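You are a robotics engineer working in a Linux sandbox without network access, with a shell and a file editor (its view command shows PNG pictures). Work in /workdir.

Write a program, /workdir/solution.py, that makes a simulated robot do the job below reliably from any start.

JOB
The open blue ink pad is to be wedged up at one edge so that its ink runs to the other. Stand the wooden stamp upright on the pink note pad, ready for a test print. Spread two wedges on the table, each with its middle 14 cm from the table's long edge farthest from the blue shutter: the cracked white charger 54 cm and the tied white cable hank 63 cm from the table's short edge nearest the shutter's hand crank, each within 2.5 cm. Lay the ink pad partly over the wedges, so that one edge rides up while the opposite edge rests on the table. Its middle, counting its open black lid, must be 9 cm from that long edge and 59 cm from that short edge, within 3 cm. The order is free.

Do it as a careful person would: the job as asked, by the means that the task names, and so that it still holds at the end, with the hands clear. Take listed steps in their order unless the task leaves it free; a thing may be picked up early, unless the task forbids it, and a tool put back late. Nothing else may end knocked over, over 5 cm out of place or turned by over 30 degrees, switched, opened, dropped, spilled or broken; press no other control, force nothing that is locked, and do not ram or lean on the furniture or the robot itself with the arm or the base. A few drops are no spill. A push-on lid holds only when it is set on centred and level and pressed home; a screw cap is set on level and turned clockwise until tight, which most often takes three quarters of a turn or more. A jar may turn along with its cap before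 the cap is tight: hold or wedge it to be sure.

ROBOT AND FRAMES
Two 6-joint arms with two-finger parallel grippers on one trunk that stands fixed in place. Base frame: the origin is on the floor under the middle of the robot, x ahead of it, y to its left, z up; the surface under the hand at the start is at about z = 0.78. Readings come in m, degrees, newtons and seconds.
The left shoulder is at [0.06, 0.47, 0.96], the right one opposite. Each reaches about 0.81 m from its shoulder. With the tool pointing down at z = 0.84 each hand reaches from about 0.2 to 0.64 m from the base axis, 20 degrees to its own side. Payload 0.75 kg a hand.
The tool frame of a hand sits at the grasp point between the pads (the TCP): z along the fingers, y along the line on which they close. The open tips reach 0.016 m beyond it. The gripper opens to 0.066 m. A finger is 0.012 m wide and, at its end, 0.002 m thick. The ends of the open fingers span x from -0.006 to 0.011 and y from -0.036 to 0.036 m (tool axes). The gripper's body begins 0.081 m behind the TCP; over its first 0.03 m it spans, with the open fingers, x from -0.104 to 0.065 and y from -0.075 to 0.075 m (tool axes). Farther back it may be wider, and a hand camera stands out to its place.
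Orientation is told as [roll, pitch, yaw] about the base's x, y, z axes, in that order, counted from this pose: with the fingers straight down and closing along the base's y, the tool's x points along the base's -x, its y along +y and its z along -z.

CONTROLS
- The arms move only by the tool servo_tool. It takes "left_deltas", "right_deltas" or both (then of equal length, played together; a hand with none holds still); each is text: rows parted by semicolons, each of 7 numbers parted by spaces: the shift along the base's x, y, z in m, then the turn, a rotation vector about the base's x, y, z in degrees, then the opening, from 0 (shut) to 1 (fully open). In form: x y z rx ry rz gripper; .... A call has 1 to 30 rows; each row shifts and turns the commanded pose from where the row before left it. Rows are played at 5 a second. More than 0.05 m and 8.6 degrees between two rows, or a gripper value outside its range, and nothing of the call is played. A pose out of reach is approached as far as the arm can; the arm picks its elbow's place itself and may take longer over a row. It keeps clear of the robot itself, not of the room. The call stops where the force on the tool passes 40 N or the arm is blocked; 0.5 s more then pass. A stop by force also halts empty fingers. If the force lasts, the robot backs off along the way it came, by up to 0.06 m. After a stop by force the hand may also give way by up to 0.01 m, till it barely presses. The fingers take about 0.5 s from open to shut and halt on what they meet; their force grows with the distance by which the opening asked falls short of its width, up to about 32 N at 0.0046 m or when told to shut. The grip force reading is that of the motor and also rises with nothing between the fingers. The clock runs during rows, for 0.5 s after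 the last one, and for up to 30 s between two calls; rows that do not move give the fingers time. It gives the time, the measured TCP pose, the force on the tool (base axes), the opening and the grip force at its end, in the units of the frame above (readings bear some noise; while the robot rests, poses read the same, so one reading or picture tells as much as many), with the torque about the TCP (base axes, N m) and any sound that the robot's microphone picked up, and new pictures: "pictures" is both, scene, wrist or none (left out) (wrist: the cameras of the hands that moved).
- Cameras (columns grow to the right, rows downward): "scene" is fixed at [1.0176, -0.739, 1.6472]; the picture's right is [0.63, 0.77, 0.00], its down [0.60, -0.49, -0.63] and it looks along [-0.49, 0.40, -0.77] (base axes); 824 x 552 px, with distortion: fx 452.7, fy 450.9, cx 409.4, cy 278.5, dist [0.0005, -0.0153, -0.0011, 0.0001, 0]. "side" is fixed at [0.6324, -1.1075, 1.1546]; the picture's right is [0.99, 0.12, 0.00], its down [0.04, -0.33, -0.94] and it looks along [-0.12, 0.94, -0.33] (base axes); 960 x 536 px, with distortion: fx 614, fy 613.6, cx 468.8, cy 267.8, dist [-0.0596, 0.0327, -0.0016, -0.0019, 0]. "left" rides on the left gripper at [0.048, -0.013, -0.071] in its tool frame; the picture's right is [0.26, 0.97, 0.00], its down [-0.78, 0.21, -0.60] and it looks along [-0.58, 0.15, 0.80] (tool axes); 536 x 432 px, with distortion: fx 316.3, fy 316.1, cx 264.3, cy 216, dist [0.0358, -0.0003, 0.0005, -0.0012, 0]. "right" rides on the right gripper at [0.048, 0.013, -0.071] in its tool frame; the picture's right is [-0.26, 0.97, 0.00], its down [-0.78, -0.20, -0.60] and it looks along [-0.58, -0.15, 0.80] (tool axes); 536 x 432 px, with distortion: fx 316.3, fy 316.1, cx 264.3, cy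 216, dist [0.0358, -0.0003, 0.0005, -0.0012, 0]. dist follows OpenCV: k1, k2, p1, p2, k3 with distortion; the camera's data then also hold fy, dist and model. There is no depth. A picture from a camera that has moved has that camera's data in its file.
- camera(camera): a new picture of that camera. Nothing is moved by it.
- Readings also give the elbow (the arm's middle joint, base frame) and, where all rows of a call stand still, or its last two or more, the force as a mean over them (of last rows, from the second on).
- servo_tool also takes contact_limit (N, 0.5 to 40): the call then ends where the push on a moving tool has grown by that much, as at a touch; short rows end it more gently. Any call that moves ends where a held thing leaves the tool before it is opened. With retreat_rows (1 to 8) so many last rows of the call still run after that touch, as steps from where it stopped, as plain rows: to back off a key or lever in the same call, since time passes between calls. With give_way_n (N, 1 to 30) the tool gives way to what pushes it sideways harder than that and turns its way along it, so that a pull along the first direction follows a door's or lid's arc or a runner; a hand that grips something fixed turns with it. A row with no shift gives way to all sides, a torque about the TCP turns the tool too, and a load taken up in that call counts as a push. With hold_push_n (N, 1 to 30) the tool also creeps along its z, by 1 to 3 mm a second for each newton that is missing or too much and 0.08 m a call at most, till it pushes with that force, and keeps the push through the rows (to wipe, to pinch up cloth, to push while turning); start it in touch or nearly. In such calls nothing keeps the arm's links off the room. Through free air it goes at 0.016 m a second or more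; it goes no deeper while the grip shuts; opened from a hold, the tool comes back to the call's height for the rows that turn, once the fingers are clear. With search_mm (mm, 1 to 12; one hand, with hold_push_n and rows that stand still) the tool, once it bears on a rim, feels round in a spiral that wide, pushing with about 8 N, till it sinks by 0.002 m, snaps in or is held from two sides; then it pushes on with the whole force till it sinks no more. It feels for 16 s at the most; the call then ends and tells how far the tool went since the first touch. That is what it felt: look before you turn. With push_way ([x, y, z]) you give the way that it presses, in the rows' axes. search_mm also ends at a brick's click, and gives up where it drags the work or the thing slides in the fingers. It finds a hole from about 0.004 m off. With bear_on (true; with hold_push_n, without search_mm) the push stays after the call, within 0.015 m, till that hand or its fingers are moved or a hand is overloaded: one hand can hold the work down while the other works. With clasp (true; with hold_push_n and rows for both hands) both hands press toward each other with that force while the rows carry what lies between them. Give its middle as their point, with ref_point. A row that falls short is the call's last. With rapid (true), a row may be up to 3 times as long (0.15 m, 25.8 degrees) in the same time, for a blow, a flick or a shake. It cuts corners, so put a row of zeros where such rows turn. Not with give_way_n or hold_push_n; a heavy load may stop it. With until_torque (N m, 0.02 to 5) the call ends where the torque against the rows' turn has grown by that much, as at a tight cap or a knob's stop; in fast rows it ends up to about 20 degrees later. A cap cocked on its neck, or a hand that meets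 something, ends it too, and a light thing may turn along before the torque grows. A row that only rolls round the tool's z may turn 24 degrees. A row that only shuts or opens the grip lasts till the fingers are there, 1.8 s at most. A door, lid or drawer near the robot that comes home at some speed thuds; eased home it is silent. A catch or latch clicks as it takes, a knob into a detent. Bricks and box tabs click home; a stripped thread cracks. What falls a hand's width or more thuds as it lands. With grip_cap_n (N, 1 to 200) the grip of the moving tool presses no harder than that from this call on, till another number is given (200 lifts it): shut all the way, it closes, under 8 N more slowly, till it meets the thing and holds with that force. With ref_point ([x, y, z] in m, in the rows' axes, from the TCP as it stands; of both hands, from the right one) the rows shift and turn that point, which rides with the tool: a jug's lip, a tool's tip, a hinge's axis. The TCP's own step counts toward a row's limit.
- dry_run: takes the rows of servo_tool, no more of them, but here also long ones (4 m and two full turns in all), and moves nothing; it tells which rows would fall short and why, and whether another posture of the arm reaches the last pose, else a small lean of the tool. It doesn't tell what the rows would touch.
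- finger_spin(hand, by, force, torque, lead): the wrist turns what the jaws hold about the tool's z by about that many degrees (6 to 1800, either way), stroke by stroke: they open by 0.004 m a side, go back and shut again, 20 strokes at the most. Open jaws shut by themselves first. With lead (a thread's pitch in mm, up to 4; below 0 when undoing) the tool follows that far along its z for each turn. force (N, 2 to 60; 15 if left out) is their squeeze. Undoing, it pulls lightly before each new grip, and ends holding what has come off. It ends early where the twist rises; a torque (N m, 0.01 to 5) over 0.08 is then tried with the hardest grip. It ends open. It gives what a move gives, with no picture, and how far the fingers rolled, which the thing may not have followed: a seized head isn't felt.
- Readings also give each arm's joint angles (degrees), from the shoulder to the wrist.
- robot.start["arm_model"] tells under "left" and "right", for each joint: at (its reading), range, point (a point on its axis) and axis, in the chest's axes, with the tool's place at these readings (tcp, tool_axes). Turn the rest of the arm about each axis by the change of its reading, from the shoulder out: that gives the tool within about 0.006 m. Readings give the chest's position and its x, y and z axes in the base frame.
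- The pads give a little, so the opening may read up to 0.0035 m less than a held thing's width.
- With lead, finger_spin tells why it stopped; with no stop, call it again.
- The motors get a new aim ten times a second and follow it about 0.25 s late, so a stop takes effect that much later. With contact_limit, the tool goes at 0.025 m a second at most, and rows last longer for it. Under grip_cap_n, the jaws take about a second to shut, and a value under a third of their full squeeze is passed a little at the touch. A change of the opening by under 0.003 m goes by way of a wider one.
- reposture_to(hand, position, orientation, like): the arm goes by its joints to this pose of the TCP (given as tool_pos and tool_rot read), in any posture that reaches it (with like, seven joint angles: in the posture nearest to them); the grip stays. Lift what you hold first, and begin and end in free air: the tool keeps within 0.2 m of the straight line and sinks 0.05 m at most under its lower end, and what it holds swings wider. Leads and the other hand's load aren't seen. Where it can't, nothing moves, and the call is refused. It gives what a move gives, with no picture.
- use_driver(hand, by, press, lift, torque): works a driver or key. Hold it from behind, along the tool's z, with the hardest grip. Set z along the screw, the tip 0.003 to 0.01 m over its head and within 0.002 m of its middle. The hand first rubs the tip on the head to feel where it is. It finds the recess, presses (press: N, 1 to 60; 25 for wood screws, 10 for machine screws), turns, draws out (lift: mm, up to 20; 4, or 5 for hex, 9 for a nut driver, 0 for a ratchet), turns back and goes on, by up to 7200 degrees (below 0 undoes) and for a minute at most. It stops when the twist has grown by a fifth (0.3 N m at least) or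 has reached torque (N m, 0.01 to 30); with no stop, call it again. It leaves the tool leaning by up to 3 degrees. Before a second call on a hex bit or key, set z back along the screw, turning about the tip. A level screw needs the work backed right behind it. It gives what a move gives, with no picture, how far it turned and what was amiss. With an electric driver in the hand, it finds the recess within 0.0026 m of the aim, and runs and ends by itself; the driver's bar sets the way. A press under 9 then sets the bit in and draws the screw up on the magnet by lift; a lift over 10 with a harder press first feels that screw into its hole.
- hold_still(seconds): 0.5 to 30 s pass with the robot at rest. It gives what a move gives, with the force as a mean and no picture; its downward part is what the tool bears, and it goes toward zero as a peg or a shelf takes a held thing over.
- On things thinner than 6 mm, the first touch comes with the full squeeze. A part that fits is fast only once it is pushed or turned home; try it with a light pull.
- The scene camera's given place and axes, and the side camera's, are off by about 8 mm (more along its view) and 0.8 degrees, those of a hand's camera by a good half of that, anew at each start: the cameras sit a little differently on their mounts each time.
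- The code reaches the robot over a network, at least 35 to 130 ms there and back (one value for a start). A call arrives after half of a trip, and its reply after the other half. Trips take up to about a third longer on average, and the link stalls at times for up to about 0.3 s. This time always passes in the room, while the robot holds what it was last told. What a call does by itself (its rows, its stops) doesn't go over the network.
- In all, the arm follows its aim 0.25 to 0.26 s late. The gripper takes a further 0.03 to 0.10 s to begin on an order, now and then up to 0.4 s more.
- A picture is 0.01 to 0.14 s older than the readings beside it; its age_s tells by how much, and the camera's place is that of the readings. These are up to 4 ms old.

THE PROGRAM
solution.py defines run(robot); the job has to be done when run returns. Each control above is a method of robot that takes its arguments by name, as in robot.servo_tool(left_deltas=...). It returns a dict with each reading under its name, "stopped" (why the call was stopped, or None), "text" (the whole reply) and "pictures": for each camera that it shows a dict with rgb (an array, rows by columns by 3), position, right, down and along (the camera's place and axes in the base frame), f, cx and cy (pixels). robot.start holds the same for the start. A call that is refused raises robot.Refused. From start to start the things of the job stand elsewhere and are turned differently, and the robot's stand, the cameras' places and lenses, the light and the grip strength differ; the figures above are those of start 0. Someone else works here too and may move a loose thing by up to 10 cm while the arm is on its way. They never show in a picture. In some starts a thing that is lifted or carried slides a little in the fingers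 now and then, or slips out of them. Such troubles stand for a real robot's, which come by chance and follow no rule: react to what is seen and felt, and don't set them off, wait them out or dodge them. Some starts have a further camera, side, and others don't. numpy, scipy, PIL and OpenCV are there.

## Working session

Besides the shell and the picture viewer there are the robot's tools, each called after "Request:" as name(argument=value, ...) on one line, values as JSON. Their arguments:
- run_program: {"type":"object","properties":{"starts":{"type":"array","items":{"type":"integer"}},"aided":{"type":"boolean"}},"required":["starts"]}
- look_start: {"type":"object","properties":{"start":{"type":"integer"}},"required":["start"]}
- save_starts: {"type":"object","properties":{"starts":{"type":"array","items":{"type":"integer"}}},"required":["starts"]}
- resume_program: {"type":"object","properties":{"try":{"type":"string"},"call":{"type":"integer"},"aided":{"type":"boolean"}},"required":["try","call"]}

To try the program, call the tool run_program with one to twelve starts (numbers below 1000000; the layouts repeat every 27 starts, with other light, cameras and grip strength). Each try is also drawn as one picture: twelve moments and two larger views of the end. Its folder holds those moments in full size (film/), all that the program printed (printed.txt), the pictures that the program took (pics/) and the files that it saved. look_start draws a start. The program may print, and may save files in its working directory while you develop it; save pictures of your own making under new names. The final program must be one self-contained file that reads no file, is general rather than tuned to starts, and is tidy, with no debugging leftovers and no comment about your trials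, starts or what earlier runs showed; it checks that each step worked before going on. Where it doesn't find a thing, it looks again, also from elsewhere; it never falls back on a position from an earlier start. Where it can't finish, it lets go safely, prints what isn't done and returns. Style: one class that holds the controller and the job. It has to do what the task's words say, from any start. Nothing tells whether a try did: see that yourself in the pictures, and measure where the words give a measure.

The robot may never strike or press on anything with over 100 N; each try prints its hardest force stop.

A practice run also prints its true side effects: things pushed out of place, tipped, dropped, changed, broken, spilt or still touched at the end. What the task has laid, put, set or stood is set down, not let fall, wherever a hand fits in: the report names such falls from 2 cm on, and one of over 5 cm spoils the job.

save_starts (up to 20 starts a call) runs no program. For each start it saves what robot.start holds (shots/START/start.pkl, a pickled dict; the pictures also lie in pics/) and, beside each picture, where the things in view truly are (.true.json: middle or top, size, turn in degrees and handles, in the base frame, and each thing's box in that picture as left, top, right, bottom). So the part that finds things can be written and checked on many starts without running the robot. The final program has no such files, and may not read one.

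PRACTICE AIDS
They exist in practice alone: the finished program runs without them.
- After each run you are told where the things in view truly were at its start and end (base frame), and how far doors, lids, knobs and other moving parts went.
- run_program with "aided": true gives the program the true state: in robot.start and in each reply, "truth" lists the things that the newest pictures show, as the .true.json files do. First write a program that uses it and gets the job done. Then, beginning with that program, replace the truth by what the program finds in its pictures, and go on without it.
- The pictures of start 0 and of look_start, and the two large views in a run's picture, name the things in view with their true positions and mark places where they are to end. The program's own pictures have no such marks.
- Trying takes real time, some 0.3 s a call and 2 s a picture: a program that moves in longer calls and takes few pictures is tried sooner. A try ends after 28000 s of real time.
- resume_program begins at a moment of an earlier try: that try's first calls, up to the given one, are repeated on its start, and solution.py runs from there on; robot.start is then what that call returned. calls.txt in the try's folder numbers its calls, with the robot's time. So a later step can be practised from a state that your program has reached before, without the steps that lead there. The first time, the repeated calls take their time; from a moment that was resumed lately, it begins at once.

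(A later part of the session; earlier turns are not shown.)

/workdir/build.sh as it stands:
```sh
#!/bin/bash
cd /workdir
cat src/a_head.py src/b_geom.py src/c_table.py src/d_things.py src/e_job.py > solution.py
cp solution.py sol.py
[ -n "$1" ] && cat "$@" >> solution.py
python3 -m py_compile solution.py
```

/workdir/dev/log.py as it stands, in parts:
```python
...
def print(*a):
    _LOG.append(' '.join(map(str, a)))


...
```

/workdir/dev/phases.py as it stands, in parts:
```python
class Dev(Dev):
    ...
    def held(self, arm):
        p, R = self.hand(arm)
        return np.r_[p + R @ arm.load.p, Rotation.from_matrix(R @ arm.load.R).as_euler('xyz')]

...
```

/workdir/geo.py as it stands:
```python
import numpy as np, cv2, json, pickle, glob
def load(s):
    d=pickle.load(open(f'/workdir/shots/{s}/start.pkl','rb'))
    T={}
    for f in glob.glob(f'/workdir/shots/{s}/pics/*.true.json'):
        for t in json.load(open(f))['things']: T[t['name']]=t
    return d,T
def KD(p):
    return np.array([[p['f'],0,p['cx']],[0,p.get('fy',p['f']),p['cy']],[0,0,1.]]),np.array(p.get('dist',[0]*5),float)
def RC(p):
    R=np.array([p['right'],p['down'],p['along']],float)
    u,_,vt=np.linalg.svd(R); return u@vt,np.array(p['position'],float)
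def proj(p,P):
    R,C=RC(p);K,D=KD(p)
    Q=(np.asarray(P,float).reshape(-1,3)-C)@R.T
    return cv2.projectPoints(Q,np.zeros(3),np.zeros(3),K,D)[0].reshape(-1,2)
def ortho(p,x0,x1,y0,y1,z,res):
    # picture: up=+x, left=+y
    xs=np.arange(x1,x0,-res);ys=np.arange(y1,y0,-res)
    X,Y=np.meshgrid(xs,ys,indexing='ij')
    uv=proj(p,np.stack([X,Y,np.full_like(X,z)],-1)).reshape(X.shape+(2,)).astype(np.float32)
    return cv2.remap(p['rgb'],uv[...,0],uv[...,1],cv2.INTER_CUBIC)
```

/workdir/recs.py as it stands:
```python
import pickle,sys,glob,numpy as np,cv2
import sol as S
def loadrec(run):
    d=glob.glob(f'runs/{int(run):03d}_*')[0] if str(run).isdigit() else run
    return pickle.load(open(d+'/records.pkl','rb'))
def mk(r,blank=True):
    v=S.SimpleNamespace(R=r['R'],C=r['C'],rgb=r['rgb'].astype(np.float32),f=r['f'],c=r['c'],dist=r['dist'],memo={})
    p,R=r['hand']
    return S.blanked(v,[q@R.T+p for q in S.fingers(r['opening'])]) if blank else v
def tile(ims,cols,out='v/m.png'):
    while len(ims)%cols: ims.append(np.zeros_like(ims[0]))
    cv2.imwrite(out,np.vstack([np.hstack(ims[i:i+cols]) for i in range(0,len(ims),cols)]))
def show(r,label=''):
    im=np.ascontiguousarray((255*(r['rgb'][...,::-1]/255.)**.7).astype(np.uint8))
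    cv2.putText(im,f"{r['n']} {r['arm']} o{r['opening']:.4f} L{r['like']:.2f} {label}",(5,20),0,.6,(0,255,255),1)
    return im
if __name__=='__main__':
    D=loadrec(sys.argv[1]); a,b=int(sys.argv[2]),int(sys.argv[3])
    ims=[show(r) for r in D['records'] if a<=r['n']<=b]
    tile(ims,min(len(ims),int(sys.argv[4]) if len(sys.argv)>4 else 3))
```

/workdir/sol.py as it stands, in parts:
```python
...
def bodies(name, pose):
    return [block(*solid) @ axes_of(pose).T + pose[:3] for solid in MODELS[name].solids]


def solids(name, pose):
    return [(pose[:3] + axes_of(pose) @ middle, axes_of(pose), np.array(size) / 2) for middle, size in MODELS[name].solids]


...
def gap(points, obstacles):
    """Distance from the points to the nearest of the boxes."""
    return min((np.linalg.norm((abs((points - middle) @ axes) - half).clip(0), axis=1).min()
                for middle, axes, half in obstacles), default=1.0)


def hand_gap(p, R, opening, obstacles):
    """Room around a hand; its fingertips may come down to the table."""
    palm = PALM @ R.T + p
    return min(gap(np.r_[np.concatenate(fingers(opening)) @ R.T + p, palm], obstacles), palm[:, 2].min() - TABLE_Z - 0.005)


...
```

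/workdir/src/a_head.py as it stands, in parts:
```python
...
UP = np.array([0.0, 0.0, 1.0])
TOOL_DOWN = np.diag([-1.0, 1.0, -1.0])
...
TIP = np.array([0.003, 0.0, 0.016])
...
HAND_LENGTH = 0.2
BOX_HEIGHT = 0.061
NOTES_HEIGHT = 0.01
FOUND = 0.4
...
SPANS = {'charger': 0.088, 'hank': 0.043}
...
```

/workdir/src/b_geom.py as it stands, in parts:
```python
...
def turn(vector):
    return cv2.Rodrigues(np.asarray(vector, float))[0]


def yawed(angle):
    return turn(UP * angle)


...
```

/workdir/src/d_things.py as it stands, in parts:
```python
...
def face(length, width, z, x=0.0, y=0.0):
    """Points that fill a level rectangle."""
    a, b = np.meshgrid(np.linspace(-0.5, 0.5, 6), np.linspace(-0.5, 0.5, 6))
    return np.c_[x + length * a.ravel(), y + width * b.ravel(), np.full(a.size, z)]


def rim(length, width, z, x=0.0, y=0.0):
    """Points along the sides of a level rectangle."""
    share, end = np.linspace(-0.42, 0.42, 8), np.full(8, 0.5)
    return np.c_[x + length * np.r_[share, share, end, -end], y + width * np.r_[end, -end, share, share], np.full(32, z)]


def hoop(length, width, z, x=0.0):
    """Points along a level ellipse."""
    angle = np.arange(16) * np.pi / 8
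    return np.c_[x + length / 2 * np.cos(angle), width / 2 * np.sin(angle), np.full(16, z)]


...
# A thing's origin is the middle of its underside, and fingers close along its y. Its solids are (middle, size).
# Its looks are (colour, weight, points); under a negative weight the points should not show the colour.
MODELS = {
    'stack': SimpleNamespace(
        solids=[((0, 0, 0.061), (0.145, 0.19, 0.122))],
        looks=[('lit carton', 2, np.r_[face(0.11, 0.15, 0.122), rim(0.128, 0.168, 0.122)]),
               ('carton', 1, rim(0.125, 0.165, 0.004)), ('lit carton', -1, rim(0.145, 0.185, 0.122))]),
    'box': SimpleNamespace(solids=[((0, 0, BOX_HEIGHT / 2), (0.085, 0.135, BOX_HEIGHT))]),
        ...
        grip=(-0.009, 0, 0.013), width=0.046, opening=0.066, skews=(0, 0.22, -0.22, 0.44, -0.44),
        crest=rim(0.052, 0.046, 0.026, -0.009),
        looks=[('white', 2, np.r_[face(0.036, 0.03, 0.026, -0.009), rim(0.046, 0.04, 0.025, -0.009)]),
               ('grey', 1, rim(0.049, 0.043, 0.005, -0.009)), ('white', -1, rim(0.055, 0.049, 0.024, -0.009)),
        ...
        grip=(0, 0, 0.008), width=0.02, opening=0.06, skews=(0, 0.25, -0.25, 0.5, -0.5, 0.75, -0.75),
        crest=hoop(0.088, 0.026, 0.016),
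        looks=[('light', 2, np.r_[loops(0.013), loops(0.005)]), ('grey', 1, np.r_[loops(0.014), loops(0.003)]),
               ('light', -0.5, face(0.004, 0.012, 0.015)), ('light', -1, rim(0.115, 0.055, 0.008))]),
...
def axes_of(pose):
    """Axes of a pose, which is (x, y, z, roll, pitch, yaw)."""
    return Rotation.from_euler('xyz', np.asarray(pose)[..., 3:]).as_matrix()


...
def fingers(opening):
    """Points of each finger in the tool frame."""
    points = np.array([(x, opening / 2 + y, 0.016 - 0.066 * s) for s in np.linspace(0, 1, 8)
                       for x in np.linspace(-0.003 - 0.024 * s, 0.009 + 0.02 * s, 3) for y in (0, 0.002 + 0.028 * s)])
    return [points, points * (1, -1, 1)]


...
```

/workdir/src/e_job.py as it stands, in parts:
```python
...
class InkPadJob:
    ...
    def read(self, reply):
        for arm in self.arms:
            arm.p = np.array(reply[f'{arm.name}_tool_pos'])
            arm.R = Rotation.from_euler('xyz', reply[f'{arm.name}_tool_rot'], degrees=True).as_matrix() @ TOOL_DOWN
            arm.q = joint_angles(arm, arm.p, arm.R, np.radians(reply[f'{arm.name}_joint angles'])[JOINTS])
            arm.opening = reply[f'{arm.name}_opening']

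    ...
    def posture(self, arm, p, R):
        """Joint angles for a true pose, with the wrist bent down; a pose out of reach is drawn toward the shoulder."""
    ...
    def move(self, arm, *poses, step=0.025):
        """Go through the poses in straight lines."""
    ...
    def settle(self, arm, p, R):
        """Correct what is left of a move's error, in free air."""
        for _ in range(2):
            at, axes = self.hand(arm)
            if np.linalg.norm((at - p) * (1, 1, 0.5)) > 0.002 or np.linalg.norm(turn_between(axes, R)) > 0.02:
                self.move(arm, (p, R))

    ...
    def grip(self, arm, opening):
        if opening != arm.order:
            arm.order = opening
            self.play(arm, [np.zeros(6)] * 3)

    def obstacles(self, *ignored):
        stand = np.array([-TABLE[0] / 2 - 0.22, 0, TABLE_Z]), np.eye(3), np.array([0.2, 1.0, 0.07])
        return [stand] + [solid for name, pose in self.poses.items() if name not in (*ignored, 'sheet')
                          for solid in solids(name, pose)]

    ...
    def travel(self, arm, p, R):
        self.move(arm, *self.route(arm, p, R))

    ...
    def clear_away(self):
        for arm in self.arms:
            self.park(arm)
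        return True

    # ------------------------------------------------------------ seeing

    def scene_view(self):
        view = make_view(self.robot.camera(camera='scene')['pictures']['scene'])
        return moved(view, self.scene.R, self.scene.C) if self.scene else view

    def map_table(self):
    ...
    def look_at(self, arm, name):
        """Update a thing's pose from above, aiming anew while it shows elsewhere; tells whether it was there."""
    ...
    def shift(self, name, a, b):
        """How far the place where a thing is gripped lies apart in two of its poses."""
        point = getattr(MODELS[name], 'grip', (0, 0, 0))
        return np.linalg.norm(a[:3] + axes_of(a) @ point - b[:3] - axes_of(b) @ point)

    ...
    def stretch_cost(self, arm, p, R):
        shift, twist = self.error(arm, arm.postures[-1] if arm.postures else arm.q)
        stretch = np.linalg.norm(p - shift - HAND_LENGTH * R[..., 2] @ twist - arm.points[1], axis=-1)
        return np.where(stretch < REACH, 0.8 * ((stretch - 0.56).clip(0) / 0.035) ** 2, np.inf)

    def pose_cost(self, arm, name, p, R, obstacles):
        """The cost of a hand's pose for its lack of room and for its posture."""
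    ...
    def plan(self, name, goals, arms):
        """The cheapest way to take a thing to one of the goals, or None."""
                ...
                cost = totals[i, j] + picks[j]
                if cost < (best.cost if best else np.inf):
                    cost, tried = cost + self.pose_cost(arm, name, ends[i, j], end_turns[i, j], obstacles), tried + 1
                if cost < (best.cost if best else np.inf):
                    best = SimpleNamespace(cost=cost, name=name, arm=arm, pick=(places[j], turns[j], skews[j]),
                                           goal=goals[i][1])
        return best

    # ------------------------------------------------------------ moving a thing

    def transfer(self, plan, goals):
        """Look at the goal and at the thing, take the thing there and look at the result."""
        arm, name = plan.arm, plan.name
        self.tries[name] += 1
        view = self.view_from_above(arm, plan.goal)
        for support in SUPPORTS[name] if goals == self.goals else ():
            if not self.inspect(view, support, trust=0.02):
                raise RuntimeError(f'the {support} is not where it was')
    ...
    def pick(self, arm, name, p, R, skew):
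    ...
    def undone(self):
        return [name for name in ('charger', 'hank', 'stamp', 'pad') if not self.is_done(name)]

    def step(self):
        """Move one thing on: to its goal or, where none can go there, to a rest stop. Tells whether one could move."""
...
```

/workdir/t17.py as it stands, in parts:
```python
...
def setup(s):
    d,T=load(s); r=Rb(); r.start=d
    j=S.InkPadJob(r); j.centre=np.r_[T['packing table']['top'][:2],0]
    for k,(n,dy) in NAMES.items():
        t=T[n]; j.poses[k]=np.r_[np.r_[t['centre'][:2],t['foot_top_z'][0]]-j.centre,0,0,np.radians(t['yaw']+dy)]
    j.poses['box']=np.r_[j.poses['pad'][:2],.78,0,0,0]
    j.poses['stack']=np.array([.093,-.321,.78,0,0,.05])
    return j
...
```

```bash
cd /workdir && cat t17.py; cat > t33.py <<'EOF'
import recs,glob,os,numpy as np
N={'charger':'cracked wall charger','hank':'tied cable hank','stamp':'rubber stamp','notes':'sticky notes','pad':'ink pad'}
SH=np.array([[.06,.47],[.06,-.47]])
for run in sorted(glob.glob('runs/01[5-9]_*')+glob.glob('runs/02*_*')):
    if not os.path.exists(run+'/records.pkl'): continue
    R=recs.loadrec(run)['records']; last={}; held=set()
    log=open(run+'/log.txt').read() if os.path.exists(run+'/log.txt') else ''
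    for r in R:
        if r['load']: held.add(r['load']['name'])
        for k,n in N.items():
            t=r['truth'].get(n)
            if not t: continue
            c=np.array(t['centre'][:2])
            if k in last and k not in held and np.linalg.norm(c-last[k][0])>.015:
                near=[l for l in log.split('\n') if l.startswith('Looking again') and k in l and ('moved' in l or 'not where' in l)]
                if near: print(run[5:],r['n'],k,last[k][0],'->',c,'d %.3f'%np.linalg.norm(c-last[k][0]),'turn %.0f'%(t['yaw']-last[k][1]),'shoulder %.3f -> %.3f'%tuple(np.linalg.norm(SH-x,axis=1).min() for x in (last[k][0],c)),'base %.3f'%np.linalg.norm(c)); held.add(k)
            last[k]=c,t['yaw']
EOF
python3 t33.py
python3 - <<'EOF'
import recs,numpy as np,glob
np.set_printoptions(precision=1,suppress=True,linewidth=200)
M=np.concatenate([recs.loadrec(r)['moves'] for r in glob.glob('runs/029_*')])
M=M[M[:,8]<.002]
for name,u in (('all',M[:,6]>-1),('long',M[:,6]>50),('yaw',abs(M[:,7])>60)):
    print(name,u.sum(),'p50',np.percentile(abs(M[u,:6]),50,axis=0),'p95',np.percentile(abs(M[u,:6]),95,axis=0),'max',abs(M[u,:6]).max(0))
EOF
```

```text
import numpy as np, pickle, time, sys
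import sol as S
from geo import load
class Rb: pass
NAMES={'pad':('ink pad',0),'notes':('sticky notes',0),'stamp':('rubber stamp',0),'charger':('cracked wall charger',-90),'hank':('tied cable hank',90)}
def setup(s):
    d,T=load(s); r=Rb(); r.start=d
    j=S.InkPadJob(r); j.centre=np.r_[T['packing table']['top'][:2],0]
    for k,(n,dy) in NAMES.items():
        t=T[n]; j.poses[k]=np.r_[np.r_[t['centre'][:2],t['foot_top_z'][0]]-j.centre,0,0,np.radians(t['yaw']+dy)]
    j.poses['box']=np.r_[j.poses['pad'][:2],.78,0,0,0]
    j.poses['stack']=np.array([.093,-.321,.78,0,0,.05])
    return j
if __name__=='__main__':
  for s in (range(int(sys.argv[1]),int(sys.argv[2])) if len(sys.argv)==3 else map(int,sys.argv[1].split(','))):
    j=setup(s); t=time.time(); log=[]
    def transfer(plan,goals):
        p,R,sk=plan.pick; a=plan.arm; st=S.twisted(plan.name,j.poses[plan.name],sk)
        ch=S.axes_of(plan.goal)@S.axes_of(st).T
        p2,R2=ch@(p-st[:3])+plan.goal[:3],ch@R
        q=np.degrees(j.posture(a,p,R)); q2=np.degrees(j.posture(a,p2,R2))
        log.append(f"{plan.name[:3]}{'*' if goals!=j.goals else ''} {a.name[0]} c{plan.cost:.1f} lean{np.degrees(np.arccos(-R[2,2])):.0f} roll{np.degrees(np.arcsin(R[2,1])):.0f} sk{np.degrees(sk):.0f} J3 {q[2]:.0f}/{q2[2]:.0f} J6 {q[5]:.0f}/{q2[5]:.0f} yaw{np.degrees(plan.goal[5]):.0f}")
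        j.poses[plan.name]=plan.goal
    j.transfer=transfer
    for k in range(8):
        if not j.undone() or not j.step(): break
    print(s,' | '.join(log),j.undone(),round(time.time()-t,1),flush=True)
016_start6 32 hank [ 0.465 -0.107] -> [ 0.518 -0.178] d 0.089 turn -10 shoulder 0.544 -> 0.543 base 0.548
016_start9 10 charger [ 0.526 -0.106] -> [ 0.504 -0.039] d 0.071 turn 1 shoulder 0.591 -> 0.619 base 0.506
017_start16 10 charger [ 0.352 -0.189] -> [ 0.361 -0.247] d 0.059 turn 3 shoulder 0.405 -> 0.375 base 0.437
017_start21 34 hank [ 0.51  -0.081] -> [ 0.545 -0.163] d 0.089 turn -16 shoulder 0.595 -> 0.574 base 0.569
017_start23 54 hank [0.593 0.021] -> [0.531 0.047] d 0.067 turn 2 shoulder 0.697 -> 0.633 base 0.533
018_start5 37 hank [ 0.568 -0.09 ] -> [ 0.625 -0.036] d 0.079 turn 9 shoulder 0.634 -> 0.712 base 0.626
020_start1 10 charger [ 0.536 -0.142] -> [ 0.599 -0.177] d 0.072 turn -2 shoulder 0.578 -> 0.613 base 0.625
021_start7 34 hank [0.519 0.02 ] -> [ 0.556 -0.024] d 0.057 turn -5 shoulder 0.643 -> 0.667 base 0.557
024_start12 10 charger [ 0.401 -0.144] -> [ 0.411 -0.071] d 0.074 turn -3 shoulder 0.472 -> 0.531 base 0.417
024_start13 146 pad [0.45  0.243] -> [0.445 0.145] d 0.098 turn 24 shoulder 0.451 -> 0.504 base 0.468
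024_start19 10 charger [ 0.487 -0.103] -> [ 0.461 -0.055] d 0.055 turn 8 shoulder 0.563 -> 0.577 base 0.464
025_start12 10 charger [ 0.401 -0.144] -> [ 0.347 -0.063] d 0.097 turn 1 shoulder 0.472 -> 0.498 base 0.353
029_start5 10 charger [ 0.571 -0.027] -> [0.662 0.011] d 0.099 turn -3 shoulder 0.676 -> 0.757 base 0.662
029_start9 11 charger [ 0.526 -0.106] -> [ 0.468 -0.032] d 0.094 turn -3 shoulder 0.591 -> 0.599 base 0.469
all 199 p50 [0.9 0.8 1.4 0.2 0.2 0.1] p95 [2.8 3.  5.2 0.6 0.5 0.4] max [ 5.2  4.3 10.5  1.1  0.9  0.6]
long 110 p50 [1.  1.1 1.4 0.2 0.2 0.2] p95 [2.9 3.2 4.5 0.6 0.5 0.4] max [ 5.2  4.3 10.1  0.9  0.9  0.6]
yaw 17 p50 [1.1 1.1 1.5 0.2 0.1 0.3] p95 [2.8 2.1 4.5 0.5 0.5 0.5] max [3.3 3.4 6.1 0.7 0.5 0.5]
```

```bash
cd /workdir && cat > t34.py <<'EOF'
import numpy as np,sys,pickle,sol as S
from t17 import setup
from multiprocessing import Pool
def cases(per=40):
    rng=np.random.default_rng(1); out=[]
    for s in range(27):
        j=setup(s)
        for name in ('charger','hank','stamp'):
            n=0
            while n<per:
                a,d=rng.uniform(0,2*np.pi),rng.uniform(.05,.1)
                pose=j.poses[name]+(d*np.cos(a),d*np.sin(a),0,0,0,rng.uniform(-.3,.3))
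                if S.gap(np.concatenate(S.bodies(name,pose)),j.obstacles(name))<.015 or (abs(pose[:2])>S.TABLE/2-.04).any(): continue
                n+=1; out.append((s,name,pose,min(np.linalg.norm(pose[:2]+j.centre[:2]-arm.points[1][:2]) for arm in j.arms)))
    return out
def one(c):
    s,name,pose,far=c
    j=setup(s); j.poses[name]=pose; log=[]
    def transfer(plan,goals):
        log.append((plan.name,goals==j.goals,round(float(plan.cost),1),round(float(np.degrees(np.arccos(-plan.pick[1][2,2]))))))
        j.poses[plan.name]=plan.goal
    j.transfer=transfer
    if hasattr(j,'fetch'):
        def fetch(plan):
            log.append((plan.name,'fetch')); j.poses[plan.name]=plan.goal
        j.fetch=fetch
    for k in range(10):
        if not j.undone() or not j.step(): break
    return j.undone(),log
if __name__=='__main__':
    C=cases()
    for name in ('charger','hank','stamp'):
        f=np.array([c[3] for c in C if c[1]==name]); print(name,{t:round(float((f>t).mean()),4) for t in (.68,.7,.72,.74,.76,.78,.8)},f.max().round(3))
    lo=float(sys.argv[1]); hi=float(sys.argv[2]); every=int(sys.argv[3])
    F=sorted([c for c in C if lo<c[3]<hi],key=lambda c:c[3])[::every]
    with Pool(2) as P: R=P.map(one,F)
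    print(len(F),'failed',sum(bool(u) for u,_ in R))
    for c,(u,log) in zip(F,R):
        if u or len(sys.argv)>4: print(c[0],c[1],'%.3f'%c[3],'yaw %.0f'%np.degrees(c[2][5]),u,[l for l in log if l[0]==c[1]])
EOF
time python3 t34.py .7 .9 3
```

```text
charger {0.68: 0.1278, 0.7: 0.0963, 0.72: 0.0639, 0.74: 0.038, 0.76: 0.0102, 0.78: 0.0028, 0.8: 0.0} 0.789
hank {0.68: 0.1713, 0.7: 0.1296, 0.72: 0.0796, 0.74: 0.0435, 0.76: 0.0185, 0.78: 0.0037, 0.8: 0.0} 0.788
stamp {0.68: 0.0009, 0.7: 0.0, 0.72: 0.0, 0.74: 0.0, 0.76: 0.0, 0.78: 0.0, 0.8: 0.0} 0.683
82 failed 52
18 charger 0.704 yaw -222 ['charger', 'pad'] []
24 hank 0.707 yaw 3 ['hank', 'pad'] []
24 hank 0.711 yaw 10 ['hank', 'pad'] []
18 charger 0.721 yaw -239 ['charger', 'pad'] []
18 charger 0.723 yaw -227 ['charger', 'pad'] []
10 charger 0.725 yaw -76 ['charger', 'pad'] []
10 charger 0.725 yaw -65 ['charger', 'pad'] []
5 charger 0.726 yaw -157 ['charger', 'pad'] []
1 hank 0.727 yaw 12 ['hank', 'pad'] []
5 charger 0.729 yaw -162 ['charger', 'pad'] []
3 charger 0.731 yaw -170 ['charger', 'pad'] []
24 hank 0.732 yaw -17 ['hank', 'pad'] []
8 charger 0.733 yaw -271 ['charger', 'pad'] []
24 hank 0.734 yaw 1 ['hank', 'pad'] []
5 charger 0.735 yaw -146 ['charger', 'pad'] []
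9 hank 0.736 yaw 8 ['hank', 'pad'] []
2 hank 0.736 yaw -6 ['hank', 'pad'] []
5 charger 0.737 yaw -136 ['charger', 'pad'] []
16 hank 0.738 yaw -11 ['hank', 'pad'] []
24 hank 0.739 yaw 13 ['hank', 'pad'] []
24 hank 0.740 yaw -10 ['hank', 'pad'] []
2 hank 0.740 yaw -16 ['hank', 'pad'] []
23 hank 0.740 yaw -6 ['hank', 'pad'] []
5 charger 0.741 yaw -133 ['charger', 'pad'] []
18 charger 0.742 yaw -222 ['charger', 'pad'] []
20 charger 0.744 yaw 3 ['charger', 'pad'] []
26 charger 0.745 yaw -9 ['charger', 'pad'] []
10 charger 0.746 yaw -79 ['charger', 'pad'] []
24 hank 0.747 yaw 8 ['hank', 'pad'] []
10 charger 0.748 yaw -72 ['charger', 'pad'] []
17 charger 0.749 yaw -285 ['charger', 'pad'] []
24 hank 0.750 yaw -17 ['hank', 'pad'] []
23 hank 0.751 yaw -1 ['hank', 'pad'] []
2 hank 0.752 yaw 5 ['hank', 'pad'] []
20 charger 0.752 yaw 23 ['charger', 'pad'] []
20 charger 0.753 yaw 25 ['charger', 'pad'] []
13 hank 0.753 yaw -1 ['hank', 'pad'] []
20 charger 0.755 yaw 3 ['charger', 'pad'] []
5 charger 0.757 yaw -155 ['charger', 'pad'] []
18 charger 0.757 yaw -228 ['charger', 'pad'] []
24 hank 0.758 yaw -2 ['hank', 'pad'] []
23 hank 0.760 yaw -15 ['hank', 'pad'] []
24 hank 0.762 yaw 7 ['hank', 'pad'] []
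23 hank 0.764 yaw 2 ['hank', 'pad'] []
3 charger 0.766 yaw -160 ['charger', 'pad'] []
9 hank 0.767 yaw -6 ['hank', 'pad'] []
23 hank 0.768 yaw -4 ['hank', 'pad'] []
24 hank 0.774 yaw -3 ['hank', 'pad'] []
20 charger 0.775 yaw 35 ['charger', 'pad'] []
23 hank 0.780 yaw 2 ['hank', 'pad'] []
20 charger 0.782 yaw 4 ['charger', 'pad'] []
20 charger 0.789 yaw 2 ['charger', 'pad'] []
real	2m18.708s
user	4m14.761s
sys	0m0.634s
```

```bash
cd /workdir && python3 - <<'EOF'
def rep(a,b):
    global s
    assert s.count(a)==1,a
    s=s.replace(a,b)
p='src/d_things.py'; s=open(p).read()
rep("""        crest=rim(0.052, 0.046, 0.026, -0.009),
""","""        crest=rim(0.052, 0.046, 0.026, -0.009), holds=face(0.028, 0.022, 0.026, -0.009)[::5],
""")
rep("""        crest=hoop(0.088, 0.026, 0.016),
""","""        crest=hoop(0.088, 0.026, 0.016), holds=np.linspace((-0.03, 0, 0.016), (0.03, 0, 0.016), 5),
""")
open(p,'w').write(s)
p='src/e_job.py'; s=open(p).read()
rep('''    # ------------------------------------------------------------ moving a thing
''','''    def plan_drag(self, name):
        """The best way to draw a wedge nearer with the shut fingertips on its top, or None."""
        pose, obstacles, options = self.poses[name], self.obstacles(name), [(np.inf, None)]
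        points = np.concatenate(bodies(name, pose))
        for arm, veer in product(self.arms, (0, 0.4, -0.4, 0.8, -0.8)):
            away = pose[:3] + self.centre - arm.points[1]
            heading = np.arctan2(away[1], away[0])
            pull = yawed(heading + veer) @ (-DRAG, 0, 0)
            if min(gap(points + share * pull, obstacles) for share in (0.5, 1)) < min(0.01, gap(points, obstacles)):
                continue
            for hold, lean in product(MODELS[name].holds, np.linspace(0.5, 0.95, 6)):
                R = yawed(heading) @ turn((0, -lean, 0)) @ TOOL_DOWN
                p = pose[:3] + axes_of(pose) @ hold - R @ (TIP + (0.005, 0, 0))
                cost = self.stretch_cost(arm, p, R) + 2 * lean ** 2 + veer ** 2 + 30 * np.linalg.norm(hold[:2])
                if cost < min(options, key=first)[0]:
                    cost += sum(self.pose_cost(arm, name, at, R, obstacles) for at in (p, p + pull))
                    options.append((cost, SimpleNamespace(name=name, arm=arm, p=p, R=R, pull=pull)))
        return min(options, key=first)[1]

    # ------------------------------------------------------------ moving a thing

    def drag(self, plan):
        arm, name, R = plan.arm, plan.name, plan.R
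        self.tries[name] += 1
        planned = self.poses[name]
        if not self.look_at(arm, name) or self.shift(name, planned, self.poses[name]) > 0.004:
            return
        self.grip(arm, 0.0)
        self.travel(arm, plan.p + 0.025 * UP, R)
        self.settle(arm, plan.p + 0.025 * UP, R)
        self.move(arm, (plan.p - 0.007 * UP, R), (plan.p - 0.007 * UP + plan.pull, R), step=0.004)
        self.poses[name] = self.poses[name] + np.r_[plan.pull, 0, 0, 0]
        self.move(arm, (plan.p + plan.pull + 0.04 * UP, R), step=0.01)
        self.look_at(arm, name)
''')
rep('''                return True
        return False

    def advance''','''                return True
            plan = self.plan_drag(name) if name in SPANS else None
            if plan:
                self.drag(plan)
                return True
        return False

    def advance''')
open(p,'w').write(s)
p='src/a_head.py'; s=open(p).read()
rep("BOX_HEIGHT = 0.061\n","DRAG = 0.06\nBOX_HEIGHT = 0.061\n")
open(p,'w').write(s)
EOF
sed -i 's/hasattr(j,.fetch.)/hasattr(j,"drag")/; s/j.fetch=fetch/j.drag=fetch/; s/log.append((plan.name,.fetch.)); j.poses\[plan.name\]=plan.goal/log.append((plan.name,"drag",round(float(np.degrees(np.arccos(-plan.R[2,2])))),np.degrees(j.posture(plan.arm,plan.p,plan.R)).round().tolist())); j.poses[plan.name]=j.poses[plan.name]+np.r_[plan.pull,0,0,0]/' t34.py
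./build.sh; time python3 t34.py .7 .9 5 v; cat runs/029_start5/calls.txt | sed -n '8,16p'; grep -n "charger" runs/029_start5/log.txt | cut -c1-150 | head
```

```text
charger {0.68: 0.1278, 0.7: 0.0963, 0.72: 0.0639, 0.74: 0.038, 0.76: 0.0102, 0.78: 0.0028, 0.8: 0.0} 0.789
hank {0.68: 0.1713, 0.7: 0.1296, 0.72: 0.0796, 0.74: 0.0435, 0.76: 0.0185, 0.78: 0.0037, 0.8: 0.0} 0.788
stamp {0.68: 0.0009, 0.7: 0.0, 0.72: 0.0, 0.74: 0.0, 0.76: 0.0, 0.78: 0.0, 0.8: 0.0} 0.683
49 failed 15
16 hank 0.700 yaw 4 [] [('hank', True, 3.4, 39)]
15 hank 0.701 yaw 15 [] [('hank', True, 2.8, 39)]
23 hank 0.702 yaw -12 [] [('hank', True, 4.1, 39)]
15 hank 0.703 yaw -14 [] [('hank', True, 4.1, 39)]
5 charger 0.704 yaw -136 [] [('charger', True, 3.1, 39)]
11 charger 0.705 yaw 45 [] [('charger', True, 1.8, 33)]
9 hank 0.705 yaw 2 [] [('hank', True, 3.9, 39)]
9 hank 0.706 yaw -16 [] [('hank', True, 3.3, 39)]
9 hank 0.707 yaw 15 [] [('hank', True, 4.7, 39)]
26 charger 0.708 yaw -15 [] [('charger', True, 2.0, 33)]
13 hank 0.709 yaw -10 [] [('hank', True, 3.5, 39)]
5 hank 0.711 yaw 16 [] [('hank', True, 3.3, 39)]
10 charger 0.713 yaw -78 [] [('charger', True, 4.7, 39)]
18 charger 0.713 yaw -226 ['charger', 'pad'] []
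8 charger 0.714 yaw -257 [] [('charger', True, 4.7, 39)]
17 charger 0.715 yaw -256 [] [('charger', True, 4.5, 46)]
5 hank 0.716 yaw 8 [] [('hank', False, 10.1, 46), ('hank', True, 0.4, 7)]
13 hank 0.718 yaw 14 [] [('hank', False, 11.0, 46), ('hank', True, 0.5, 7)]
18 charger 0.721 yaw -239 ['charger', 'pad'] []
9 hank 0.723 yaw 10 [] [('hank', False, 10.8, 46), ('hank', True, 0.4, 7)]
20 charger 0.723 yaw 23 [] [('charger', True, 2.2, 40)]
10 charger 0.725 yaw -65 ['charger', 'pad'] []
18 charger 0.727 yaw -245 [] [('charger', 'drag', 39, [30.0, 63.0, 39.0, -1.0, 39.0, 1.0]), ('charger', True, 2.2, 26)]
17 charger 0.728 yaw -269 [] [('charger', 'drag', 39, [39.0, 61.0, 43.0, 1.0, 37.0, -2.0]), ('charger', True, 1.9, 33)]
3 charger 0.731 yaw -170 [] [('charger', 'drag', 44, [36.0, 62.0, 44.0, 1.0, 30.0, -1.0]), ('charger', True, 3.3, 40)]
2 hank 0.733 yaw -2 [] [('hank', 'drag', 39, [40.0, 61.0, 44.0, -2.0, 35.0, 3.0]), ('hank', True, 2.4, 39)]
1 hank 0.734 yaw 17 [] [('hank', 'drag', 44, [39.0, 63.0, 44.0, -2.0, 29.0, 2.0]), ('hank', True, 3.3, 39)]
9 hank 0.736 yaw 8 [] [('hank', 'drag', 44, [38.0, 63.0, 44.0, -1.0, 29.0, 2.0]), ('hank', True, 4.0, 33)]
3 charger 0.737 yaw -185 [] [('charger', 'drag', 44, [37.0, 62.0, 43.0, 1.0, 30.0, -1.0]), ('charger', True, 1.9, 40)]
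23 hank 0.738 yaw 7 [] [('hank', 'drag', 39, [37.0, 62.0, 43.0, -2.0, 36.0, 2.0]), ('hank', True, 1.5, 33)]
24 hank 0.740 yaw -10 [] [('hank', 'drag', 44, [39.0, 61.0, 48.0, -3.0, 27.0, 4.0]), ('hank', True, 4.1, 39)]
8 charger 0.740 yaw -281 [] [('charger', 'drag', 39, [36.0, 63.0, 40.0, 1.0, 38.0, -1.0]), ('charger', True, 1.8, 33)]
1 hank 0.741 yaw 8 [] [('hank', 'drag', 44, [39.0, 61.0, 47.0, -3.0, 27.0, 4.0]), ('hank', True, 4.0, 39)]
20 charger 0.744 yaw 3 ['charger', 'pad'] []
13 hank 0.745 yaw -9 [] [('hank', 'drag', 44, [35.0, 62.0, 45.0, -3.0, 28.0, 4.0]), ('hank', True, 4.2, 39)]
20 charger 0.748 yaw 23 [] [('charger', 'drag', 44, [33.0, 62.0, 43.0, -2.0, 30.0, 3.0]), ('charger', True, 1.4, 33)]
17 charger 0.749 yaw -285 [] [('charger', 'drag', 44, [38.0, 61.0, 45.0, 1.0, 30.0, -1.0]), ('charger', True, 2.3, 40)]
20 charger 0.750 yaw 32 [] [('charger', 'drag', 44, [33.0, 62.0, 43.0, 1.0, 30.0, -2.0]), ('charger', True, 1.4, 33)]
18 charger 0.752 yaw -248 ['charger', 'pad'] []
20 charger 0.753 yaw 25 ['charger', 'pad'] []
13 hank 0.754 yaw 11 ['hank', 'pad'] []
23 hank 0.757 yaw -13 ['hank', 'pad'] []
24 hank 0.758 yaw -2 ['hank', 'pad'] []
20 charger 0.762 yaw 14 ['charger', 'pad'] []
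23 hank 0.764 yaw 13 ['hank', 'pad'] []
9 hank 0.767 yaw -6 ['hank', 'pad'] []
20 charger 0.770 yaw 25 ['charger', 'pad'] []
23 hank 0.778 yaw -9 ['hank', 'pad'] []
20 charger 0.782 yaw 4 ['charger', 'pad'] []
8 24.8 s servo_tool
9 30.0 s servo_tool
10 30.9 s servo_tool
11 33.5 s servo_tool
12 38.9 s servo_tool
13 39.0 s camera
14 50.4 s servo_tool
15 51.3 s servo_tool
16 54.6 s servo_tool
1:[4 6s] survey pad -180 292 69 r0 p0 y-1 | err -0 2 -0 y-1 tilt0; notes -226 -147 5 r0 p0 y-171 | err 0 -0 -0 y2 tilt0; stamp -177 -287 39 r0 p0 y89 
2:[8 25s]   spot hand charger 0.92/0.93 -111 -77 13 r0 p0 y-151 | err -2 -0 -0 y-1 tilt0 loc 0.95
3:[8 25s] pick charger right skew 0 lean 46 roll -7 [ 45.  54.  66. -43.  22.  49.]
4:[10 31s]   spot hand charger 0.53/0.71 -5 -35 13 r0 p0 y27 | err 13 4 -0 y180 tilt0 loc 0.71
5:Looking again, because the charger has moved.
7:[13 39s] survey pad -180 292 69 r0 p0 y-1 | err -0 2 -0 y-1 tilt0; stamp -177 -287 39 r0 p0 y89 | err -1 0 -0 y-171 tilt0; charger -5 -35 13 r0 p0 y
17:[39 100s] survey pad -180 292 69 r0 p0 y-1 | err -0 2 -0 y-1 tilt0; stamp -177 -287 39 r0 p0 y89 | err -1 0 -0 y-171 tilt0; charger -5 -35 13 r0 p0
29:[62 157s] survey pad -180 292 69 r0 p0 y-1 | err -0 2 -0 y-1 tilt0; charger -5 -35 13 r0 p0 y27 | err 13 4 -0 y180 tilt0 undone ['charger', 'pad']
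30:Not done: charger, pad.
32:SCORE charger 222,-109 z13 t0 y-153 | hank -8,1 z8 t0 y5 | stamp 0,0 z49 t0 y-76 | pad 110,270 z69 t0 y0
real	2m0.549s
user	3m41.374s
sys	0m0.839s
```

```bash
cd /workdir && cat > t35.py <<'EOF'
import numpy as np,sol as S,t34,sys
from t17 import setup
np.set_printoptions(precision=3,suppress=True,linewidth=200)
C=t34.cases()
for s,name,far in ((18,'charger',.713),(10,'charger',.725),(20,'charger',.744),(18,'charger',.752),(13,'hank',.754),(9,'hank',.767),(23,'hank',.778)):
    c=min((c for c in C if c[:2]==(s,name)),key=lambda c:abs(c[3]-far))
    j=setup(s); j.poses[name]=pose=c[2]
    print(s,name,far,pose[:2],{k:v[:2] for k,v in j.poses.items() if k in('pad','stack')},j.centre[:2])
    ob={k:[x for x in S.solids(k,j.poses[k])] for k in ('pad','box','stack','notes')}
    for arm in j.arms:
        away = pose[:3] + j.centre - arm.points[1]
        if np.linalg.norm(away[:2])>.8: continue
        heading = np.arctan2(away[1], away[0])
        hold=min(S.MODELS[name].holds,key=lambda h:(S.axes_of(pose)@h)@away)
        for lean in np.linspace(.59,.95,5):
            R = S.yawed(heading) @ S.turn((0, -lean, 0)) @ S.TOOL_DOWN
            p = pose[:3] + S.axes_of(pose) @ hold - R @ (S.TIP + (0.005, 0, 0))
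            print('   ',arm.name,'%.0f'%np.degrees(lean),'stretch %.3f'%np.linalg.norm(p+j.centre-.2*R[:,2]-arm.points[1]),np.degrees(j.posture(arm,p,R)).round(),{k:round(float(S.hand_gap(p,R,0,o)),3) for k,o in ob.items()},round(j.pose_cost(arm,name,p,R,j.obstacles(name,'stamp','hank','charger')),1))
EOF
python3 t35.py
```

```text
18 charger 0.713 [ 0.09  -0.148] {'pad': array([-0.18 ,  0.308]), 'stack': array([ 0.093, -0.321])} [ 0.63 -0.05]
    right 34 stretch 0.589 [22. 62. 38. -0. 45.  0.] {'pad': 0.056, 'box': 0.056, 'stack': 0.0, 'notes': 0.056} inf
    right 39 stretch 0.572 [22. 58. 50. -0. 34.  0.] {'pad': 0.047, 'box': 0.047, 'stack': 0.0, 'notes': 0.047} inf
    right 44 stretch 0.557 [22. 55. 58. -0. 23.  0.] {'pad': 0.038, 'box': 0.038, 'stack': 0.0, 'notes': 0.038} inf
    right 49 stretch 0.543 [22. 53. 64. -0. 13.  0.] {'pad': 0.029, 'box': 0.029, 'stack': 0.0, 'notes': 0.029} inf
    right 54 stretch 0.531 [22. 53. 69. -1.  4.  1.] {'pad': 0.02, 'box': 0.02, 'stack': 0.0, 'notes': 0.02} inf
10 charger 0.725 [ 0.07 -0.13] {'pad': array([-0.137,  0.2  ]), 'stack': array([ 0.093, -0.321])} [0.63 0.  ]
    right 34 stretch 0.600 [28. 66. 31.  0. 49. -0.] {'pad': 0.056, 'box': 0.056, 'stack': 0.0, 'notes': 0.056} inf
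    right 39 stretch 0.584 [28. 62. 42.  0. 37. -0.] {'pad': 0.047, 'box': 0.047, 'stack': 0.0, 'notes': 0.047} inf
    right 44 stretch 0.569 [28. 58. 51.  0. 26. -1.] {'pad': 0.038, 'box': 0.038, 'stack': 0.0, 'notes': 0.038} inf
    right 49 stretch 0.555 [28. 56. 59.  1. 16. -1.] {'pad': 0.029, 'box': 0.029, 'stack': 0.0, 'notes': 0.029} inf
    right 54 stretch 0.543 [28. 55. 64.  2.  7. -2.] {'pad': 0.02, 'box': 0.02, 'stack': 0.0, 'notes': 0.02} inf
20 charger 0.744 [ 0.097 -0.141] {'pad': array([-0.121,  0.214]), 'stack': array([ 0.093, -0.321])} [0.63 0.  ]
    right 34 stretch 0.606 [26. 66. 31.  0. 49. -0.] {'pad': 0.056, 'box': 0.056, 'stack': 0.0, 'notes': 0.056} inf
    right 39 stretch 0.589 [26. 64. 38.  0. 39. -0.] {'pad': 0.047, 'box': 0.047, 'stack': 0.0, 'notes': 0.047} inf
    right 44 stretch 0.574 [26. 60. 49.  0. 28. -0.] {'pad': 0.038, 'box': 0.038, 'stack': 0.0, 'notes': 0.038} inf
    right 49 stretch 0.560 [26. 57. 56.  0. 17. -0.] {'pad': 0.029, 'box': 0.029, 'stack': 0.0, 'notes': 0.029} inf
    right 54 stretch 0.548 [26. 56. 62.  1.  8. -1.] {'pad': 0.02, 'box': 0.02, 'stack': 0.0, 'notes': 0.02} inf
18 charger 0.752 [ 0.113 -0.106] {'pad': array([-0.18 ,  0.308]), 'stack': array([ 0.093, -0.321])} [ 0.63 -0.05]
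    right 34 stretch 0.628 [23. 66. 31.  1. 49. -3.] {'pad': 0.056, 'box': 0.056, 'stack': 0.0, 'notes': 0.056} inf
    right 39 stretch 0.611 [23. 66. 31.  2. 43. -3.] {'pad': 0.047, 'box': 0.047, 'stack': 0.0, 'notes': 0.047} inf
    right 44 stretch 0.596 [23. 66. 32.  3. 36. -4.] {'pad': 0.038, 'box': 0.038, 'stack': 0.0, 'notes': 0.038} inf
    right 49 stretch 0.582 [22. 64. 43.  4. 24. -5.] {'pad': 0.029, 'box': 0.029, 'stack': 0.0, 'notes': 0.029} inf
    right 54 stretch 0.570 [22. 61. 51.  8. 14. -9.] {'pad': 0.02, 'box': 0.02, 'stack': 0.0, 'notes': 0.02} inf
13 hank 0.754 [ 0.058 -0.052] {'pad': array([-0.18 ,  0.243]), 'stack': array([ 0.093, -0.321])} [0.63 0.  ]
    right 34 stretch 0.613 [35. 66. 31. -1. 48.  1.] {'pad': 0.046, 'box': 0.046, 'stack': 0.046, 'notes': 0.046} inf
    right 39 stretch 0.597 [35. 66. 31. -1. 42.  2.] {'pad': 0.037, 'box': 0.037, 'stack': 0.037, 'notes': 0.037} inf
    right 44 stretch 0.582 [35. 63. 43. -2. 29.  2.] {'pad': 0.028, 'box': 0.028, 'stack': 0.028, 'notes': 0.028} inf
    right 49 stretch 0.568 [35. 61. 52. -3. 19.  3.] {'pad': 0.019, 'box': 0.019, 'stack': 0.019, 'notes': 0.019} 0.1
    right 54 stretch 0.556 [35. 59. 58. -6.  9.  7.] {'pad': 0.01, 'box': 0.01, 'stack': 0.01, 'notes': 0.01} inf
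9 hank 0.767 [-0.013 -0.049] {'pad': array([-0.231,  0.2  ]), 'stack': array([ 0.093, -0.321])} [0.68 0.05]
    left 34 stretch 0.629 [39. 66. 31. -1. 48.  2.] {'pad': 0.046, 'box': 0.046, 'stack': 0.046, 'notes': 0.046} inf
    left 39 stretch 0.613 [39. 66. 31. -1. 42.  2.] {'pad': 0.037, 'box': 0.037, 'stack': 0.037, 'notes': 0.037} inf
    left 44 stretch 0.597 [39. 66. 31. -2. 36.  3.] {'pad': 0.028, 'box': 0.028, 'stack': 0.028, 'notes': 0.028} inf
    left 49 stretch 0.584 [39. 65. 42. -3. 24.  4.] {'pad': 0.019, 'box': 0.019, 'stack': 0.019, 'notes': 0.019} inf
    left 54 stretch 0.572 [39. 63. 50. -6. 13.  6.] {'pad': 0.01, 'box': 0.01, 'stack': 0.01, 'notes': 0.01} inf
    right 34 stretch 0.634 [40. 66. 31. -1. 48.  2.] {'pad': 0.046, 'box': 0.046, 'stack': 0.046, 'notes': 0.046} inf
    right 39 stretch 0.618 [40. 66. 31. -2. 42.  3.] {'pad': 0.037, 'box': 0.037, 'stack': 0.037, 'notes': 0.037} inf
    right 44 stretch 0.603 [40. 66. 30. -2. 36.  3.] {'pad': 0.028, 'box': 0.028, 'stack': 0.028, 'notes': 0.028} inf
    right 49 stretch 0.589 [40. 66. 38. -4. 26.  4.] {'pad': 0.019, 'box': 0.019, 'stack': 0.019, 'notes': 0.019} inf
    right 54 stretch 0.577 [40. 65. 46. -7. 15.  7.] {'pad': 0.01, 'box': 0.01, 'stack': 0.01, 'notes': 0.01} inf
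23 hank 0.778 [ 0.103 -0.054] {'pad': array([-0.18 ,  0.257]), 'stack': array([ 0.093, -0.321])} [0.58 0.05]
    left 34 stretch 0.643 [39. 66. 31. -1. 48.  2.] {'pad': 0.046, 'box': 0.046, 'stack': 0.046, 'notes': 0.046} inf
    left 39 stretch 0.627 [39. 66. 31. -1. 42.  2.] {'pad': 0.037, 'box': 0.037, 'stack': 0.037, 'notes': 0.037} inf
    left 44 stretch 0.612 [39. 66. 31. -2. 36.  2.] {'pad': 0.028, 'box': 0.028, 'stack': 0.028, 'notes': 0.028} inf
    left 49 stretch 0.598 [39. 66. 31. -2. 29.  3.] {'pad': 0.019, 'box': 0.019, 'stack': 0.019, 'notes': 0.019} inf
    left 54 stretch 0.586 [39. 66. 40. -4. 18.  4.] {'pad': 0.01, 'box': 0.01, 'stack': 0.01, 'notes': 0.01} inf
    right 34 stretch 0.644 [39. 66. 31. -1. 48.  2.] {'pad': 0.046, 'box': 0.046, 'stack': 0.046, 'notes': 0.046} inf
    right 39 stretch 0.628 [39. 66. 31. -2. 42.  3.] {'pad': 0.037, 'box': 0.037, 'stack': 0.037, 'notes': 0.037} inf
    right 44 stretch 0.613 [39. 66. 31. -2. 36.  3.] {'pad': 0.028, 'box': 0.028, 'stack': 0.028, 'notes': 0.028} inf
    right 49 stretch 0.599 [39. 66. 31. -3. 29.  4.] {'pad': 0.019, 'box': 0.019, 'stack': 0.019, 'notes': 0.019} inf
    right 54 stretch 0.587 [39. 66. 40. -5. 18.  6.] {'pad': 0.01, 'box': 0.01, 'stack': 0.01, 'notes': 0.01} inf
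```

```bash
cd /workdir && python3 - <<'EOF'
def rep(a,b):
    global s
    assert s.count(a)==1,a
    s=s.replace(a,b)
p='src/d_things.py'; s=open(p).read()
rep("holds=face(0.028, 0.022, 0.026, -0.009)[::5]","top=((-0.009, 0, 0.026), (0.014, 0.011, 0))")
rep("holds=np.linspace((-0.03, 0, 0.016), (0.03, 0, 0.016), 5)","top=((0, 0, 0.016), (0.03, 0, 0))")
rep("""# Its looks are""","""# A wedge's crest bears the pad, and its top is the (middle, half size) of where a fingertip may press on it.
# Its looks are""")
open(p,'w').write(s)
p='src/e_job.py'; s=open(p).read()
a=s.index("    def plan_drag"); b=s.index("    # ------------------------------------------------------------ moving a thing")
s=s[:a]+'''    def plan_drag(self, name):
        """The cheapest way to draw a wedge nearer with the shut fingertips on its top, or None."""
        pose, obstacles, tips = self.poses[name], self.obstacles(name), np.concatenate(fingers(0.0))
        points, (middle, half), options = np.concatenate(bodies(name, pose)), MODELS[name].top, [(np.inf, None)]
        for arm, veer in product(self.arms, (0, 0.4, -0.4, 0.8, -0.8)):
            away = pose[:3] + self.centre - arm.points[1]
            heading, near_side = np.arctan2(away[1], away[0]), np.sign(-away @ axes_of(pose)) * half
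            pull = yawed(heading + veer) @ (-DRAG, 0, 0)
            if min(gap(points + share * pull, obstacles) for share in (0.5, 1)) < min(0.01, gap(points, obstacles)):
                continue
            for share, swing, spin, lean in product((0, 0.5, 1), (0, 0.3, -0.3), (0, 0.8, -0.8, 1.6, -1.6),
                                                    np.linspace(0.5, 0.95, 7)):
                hold, way = pose[:3] + axes_of(pose) @ (middle + share * near_side), []
                for place, pitch in ((hold, lean), (hold + pull, lean - 0.2)):
                    R = yawed(heading + swing) @ turn((0, -pitch, 0)) @ yawed(spin) @ TOOL_DOWN
                    way.append((place - R @ tips[(tips @ R[2]).argmin()], R))
                cost = self.stretch_cost(arm, *way[0]) + 2 * lean ** 2 + veer ** 2 + share + abs(swing) + abs(spin)
                if cost < min(options, key=first)[0]:
                    cost += sum(self.pose_cost(arm, name, *stop, obstacles) for stop in way)
                    options.append((cost, SimpleNamespace(name=name, arm=arm, way=way, pull=pull)))
        return min(options, key=first)[1]

'''+s[b:]
a=s.index("    def drag("); b=s.index("    def transfer(")
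s=s[:a]+'''    def drag(self, plan):
        """Press lightly on a wedge that is too far off to be grasped, draw it nearer and look at the result."""
        arm, name, ((p, R), (end, end_R)) = plan.arm, plan.name, plan.way
        planned = self.poses[name]
        if not self.look_at(arm, name) or self.shift(name, planned, self.poses[name]) > 0.004:
            raise RuntimeError(f'the {name} has moved')
        self.grip(arm, 0.0)
        self.travel(arm, p + 0.025 * UP, R)
        self.settle(arm, p + 0.025 * UP, R)
        self.move(arm, (p - 0.007 * UP, R), (end - 0.007 * UP, end_R), step=0.004)
        self.poses[name] = planned + np.r_[plan.pull, 0, 0, 0]
        self.move(arm, (end + 0.04 * UP, end_R), step=0.01)
        self.look_at(arm, name)

'''+s[b:]
rep("""> 0.25:
            raise""","""> 0.25:
            self.look_at(arm, name)
            raise""")
open(p,'w').write(s)
EOF
sed -i 's/plan.R\[2,2\]/plan.way[0][1][2,2]/; s/plan.arm,plan.p,plan.R/plan.arm,*plan.way[0]/' t34.py
./build.sh; time python3 t34.py .7 .9 3
```

```text
charger {0.68: 0.1278, 0.7: 0.0963, 0.72: 0.0639, 0.74: 0.038, 0.76: 0.0102, 0.78: 0.0028, 0.8: 0.0} 0.789
hank {0.68: 0.1713, 0.7: 0.1296, 0.72: 0.0796, 0.74: 0.0435, 0.76: 0.0185, 0.78: 0.0037, 0.8: 0.0} 0.788
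stamp {0.68: 0.0009, 0.7: 0.0, 0.72: 0.0, 0.74: 0.0, 0.76: 0.0, 0.78: 0.0, 0.8: 0.0} 0.683
82 failed 13
20 charger 0.753 yaw 25 ['charger', 'pad'] []
5 charger 0.757 yaw -155 ['charger', 'pad'] []
18 charger 0.757 yaw -228 ['charger', 'pad'] []
23 hank 0.760 yaw -15 ['hank', 'pad'] []
23 hank 0.764 yaw 2 ['hank', 'pad'] []
3 charger 0.766 yaw -160 ['charger', 'pad'] []
9 hank 0.767 yaw -6 ['hank', 'pad'] []
23 hank 0.768 yaw -4 ['hank', 'pad'] []
24 hank 0.774 yaw -3 ['hank', 'pad'] []
20 charger 0.775 yaw 35 ['charger', 'pad'] []
23 hank 0.780 yaw 2 ['hank', 'pad'] []
20 charger 0.782 yaw 4 ['charger', 'pad'] []
20 charger 0.789 yaw 2 ['charger', 'pad'] []
real	4m48.704s
user	8m47.342s
sys	0m0.702s
```

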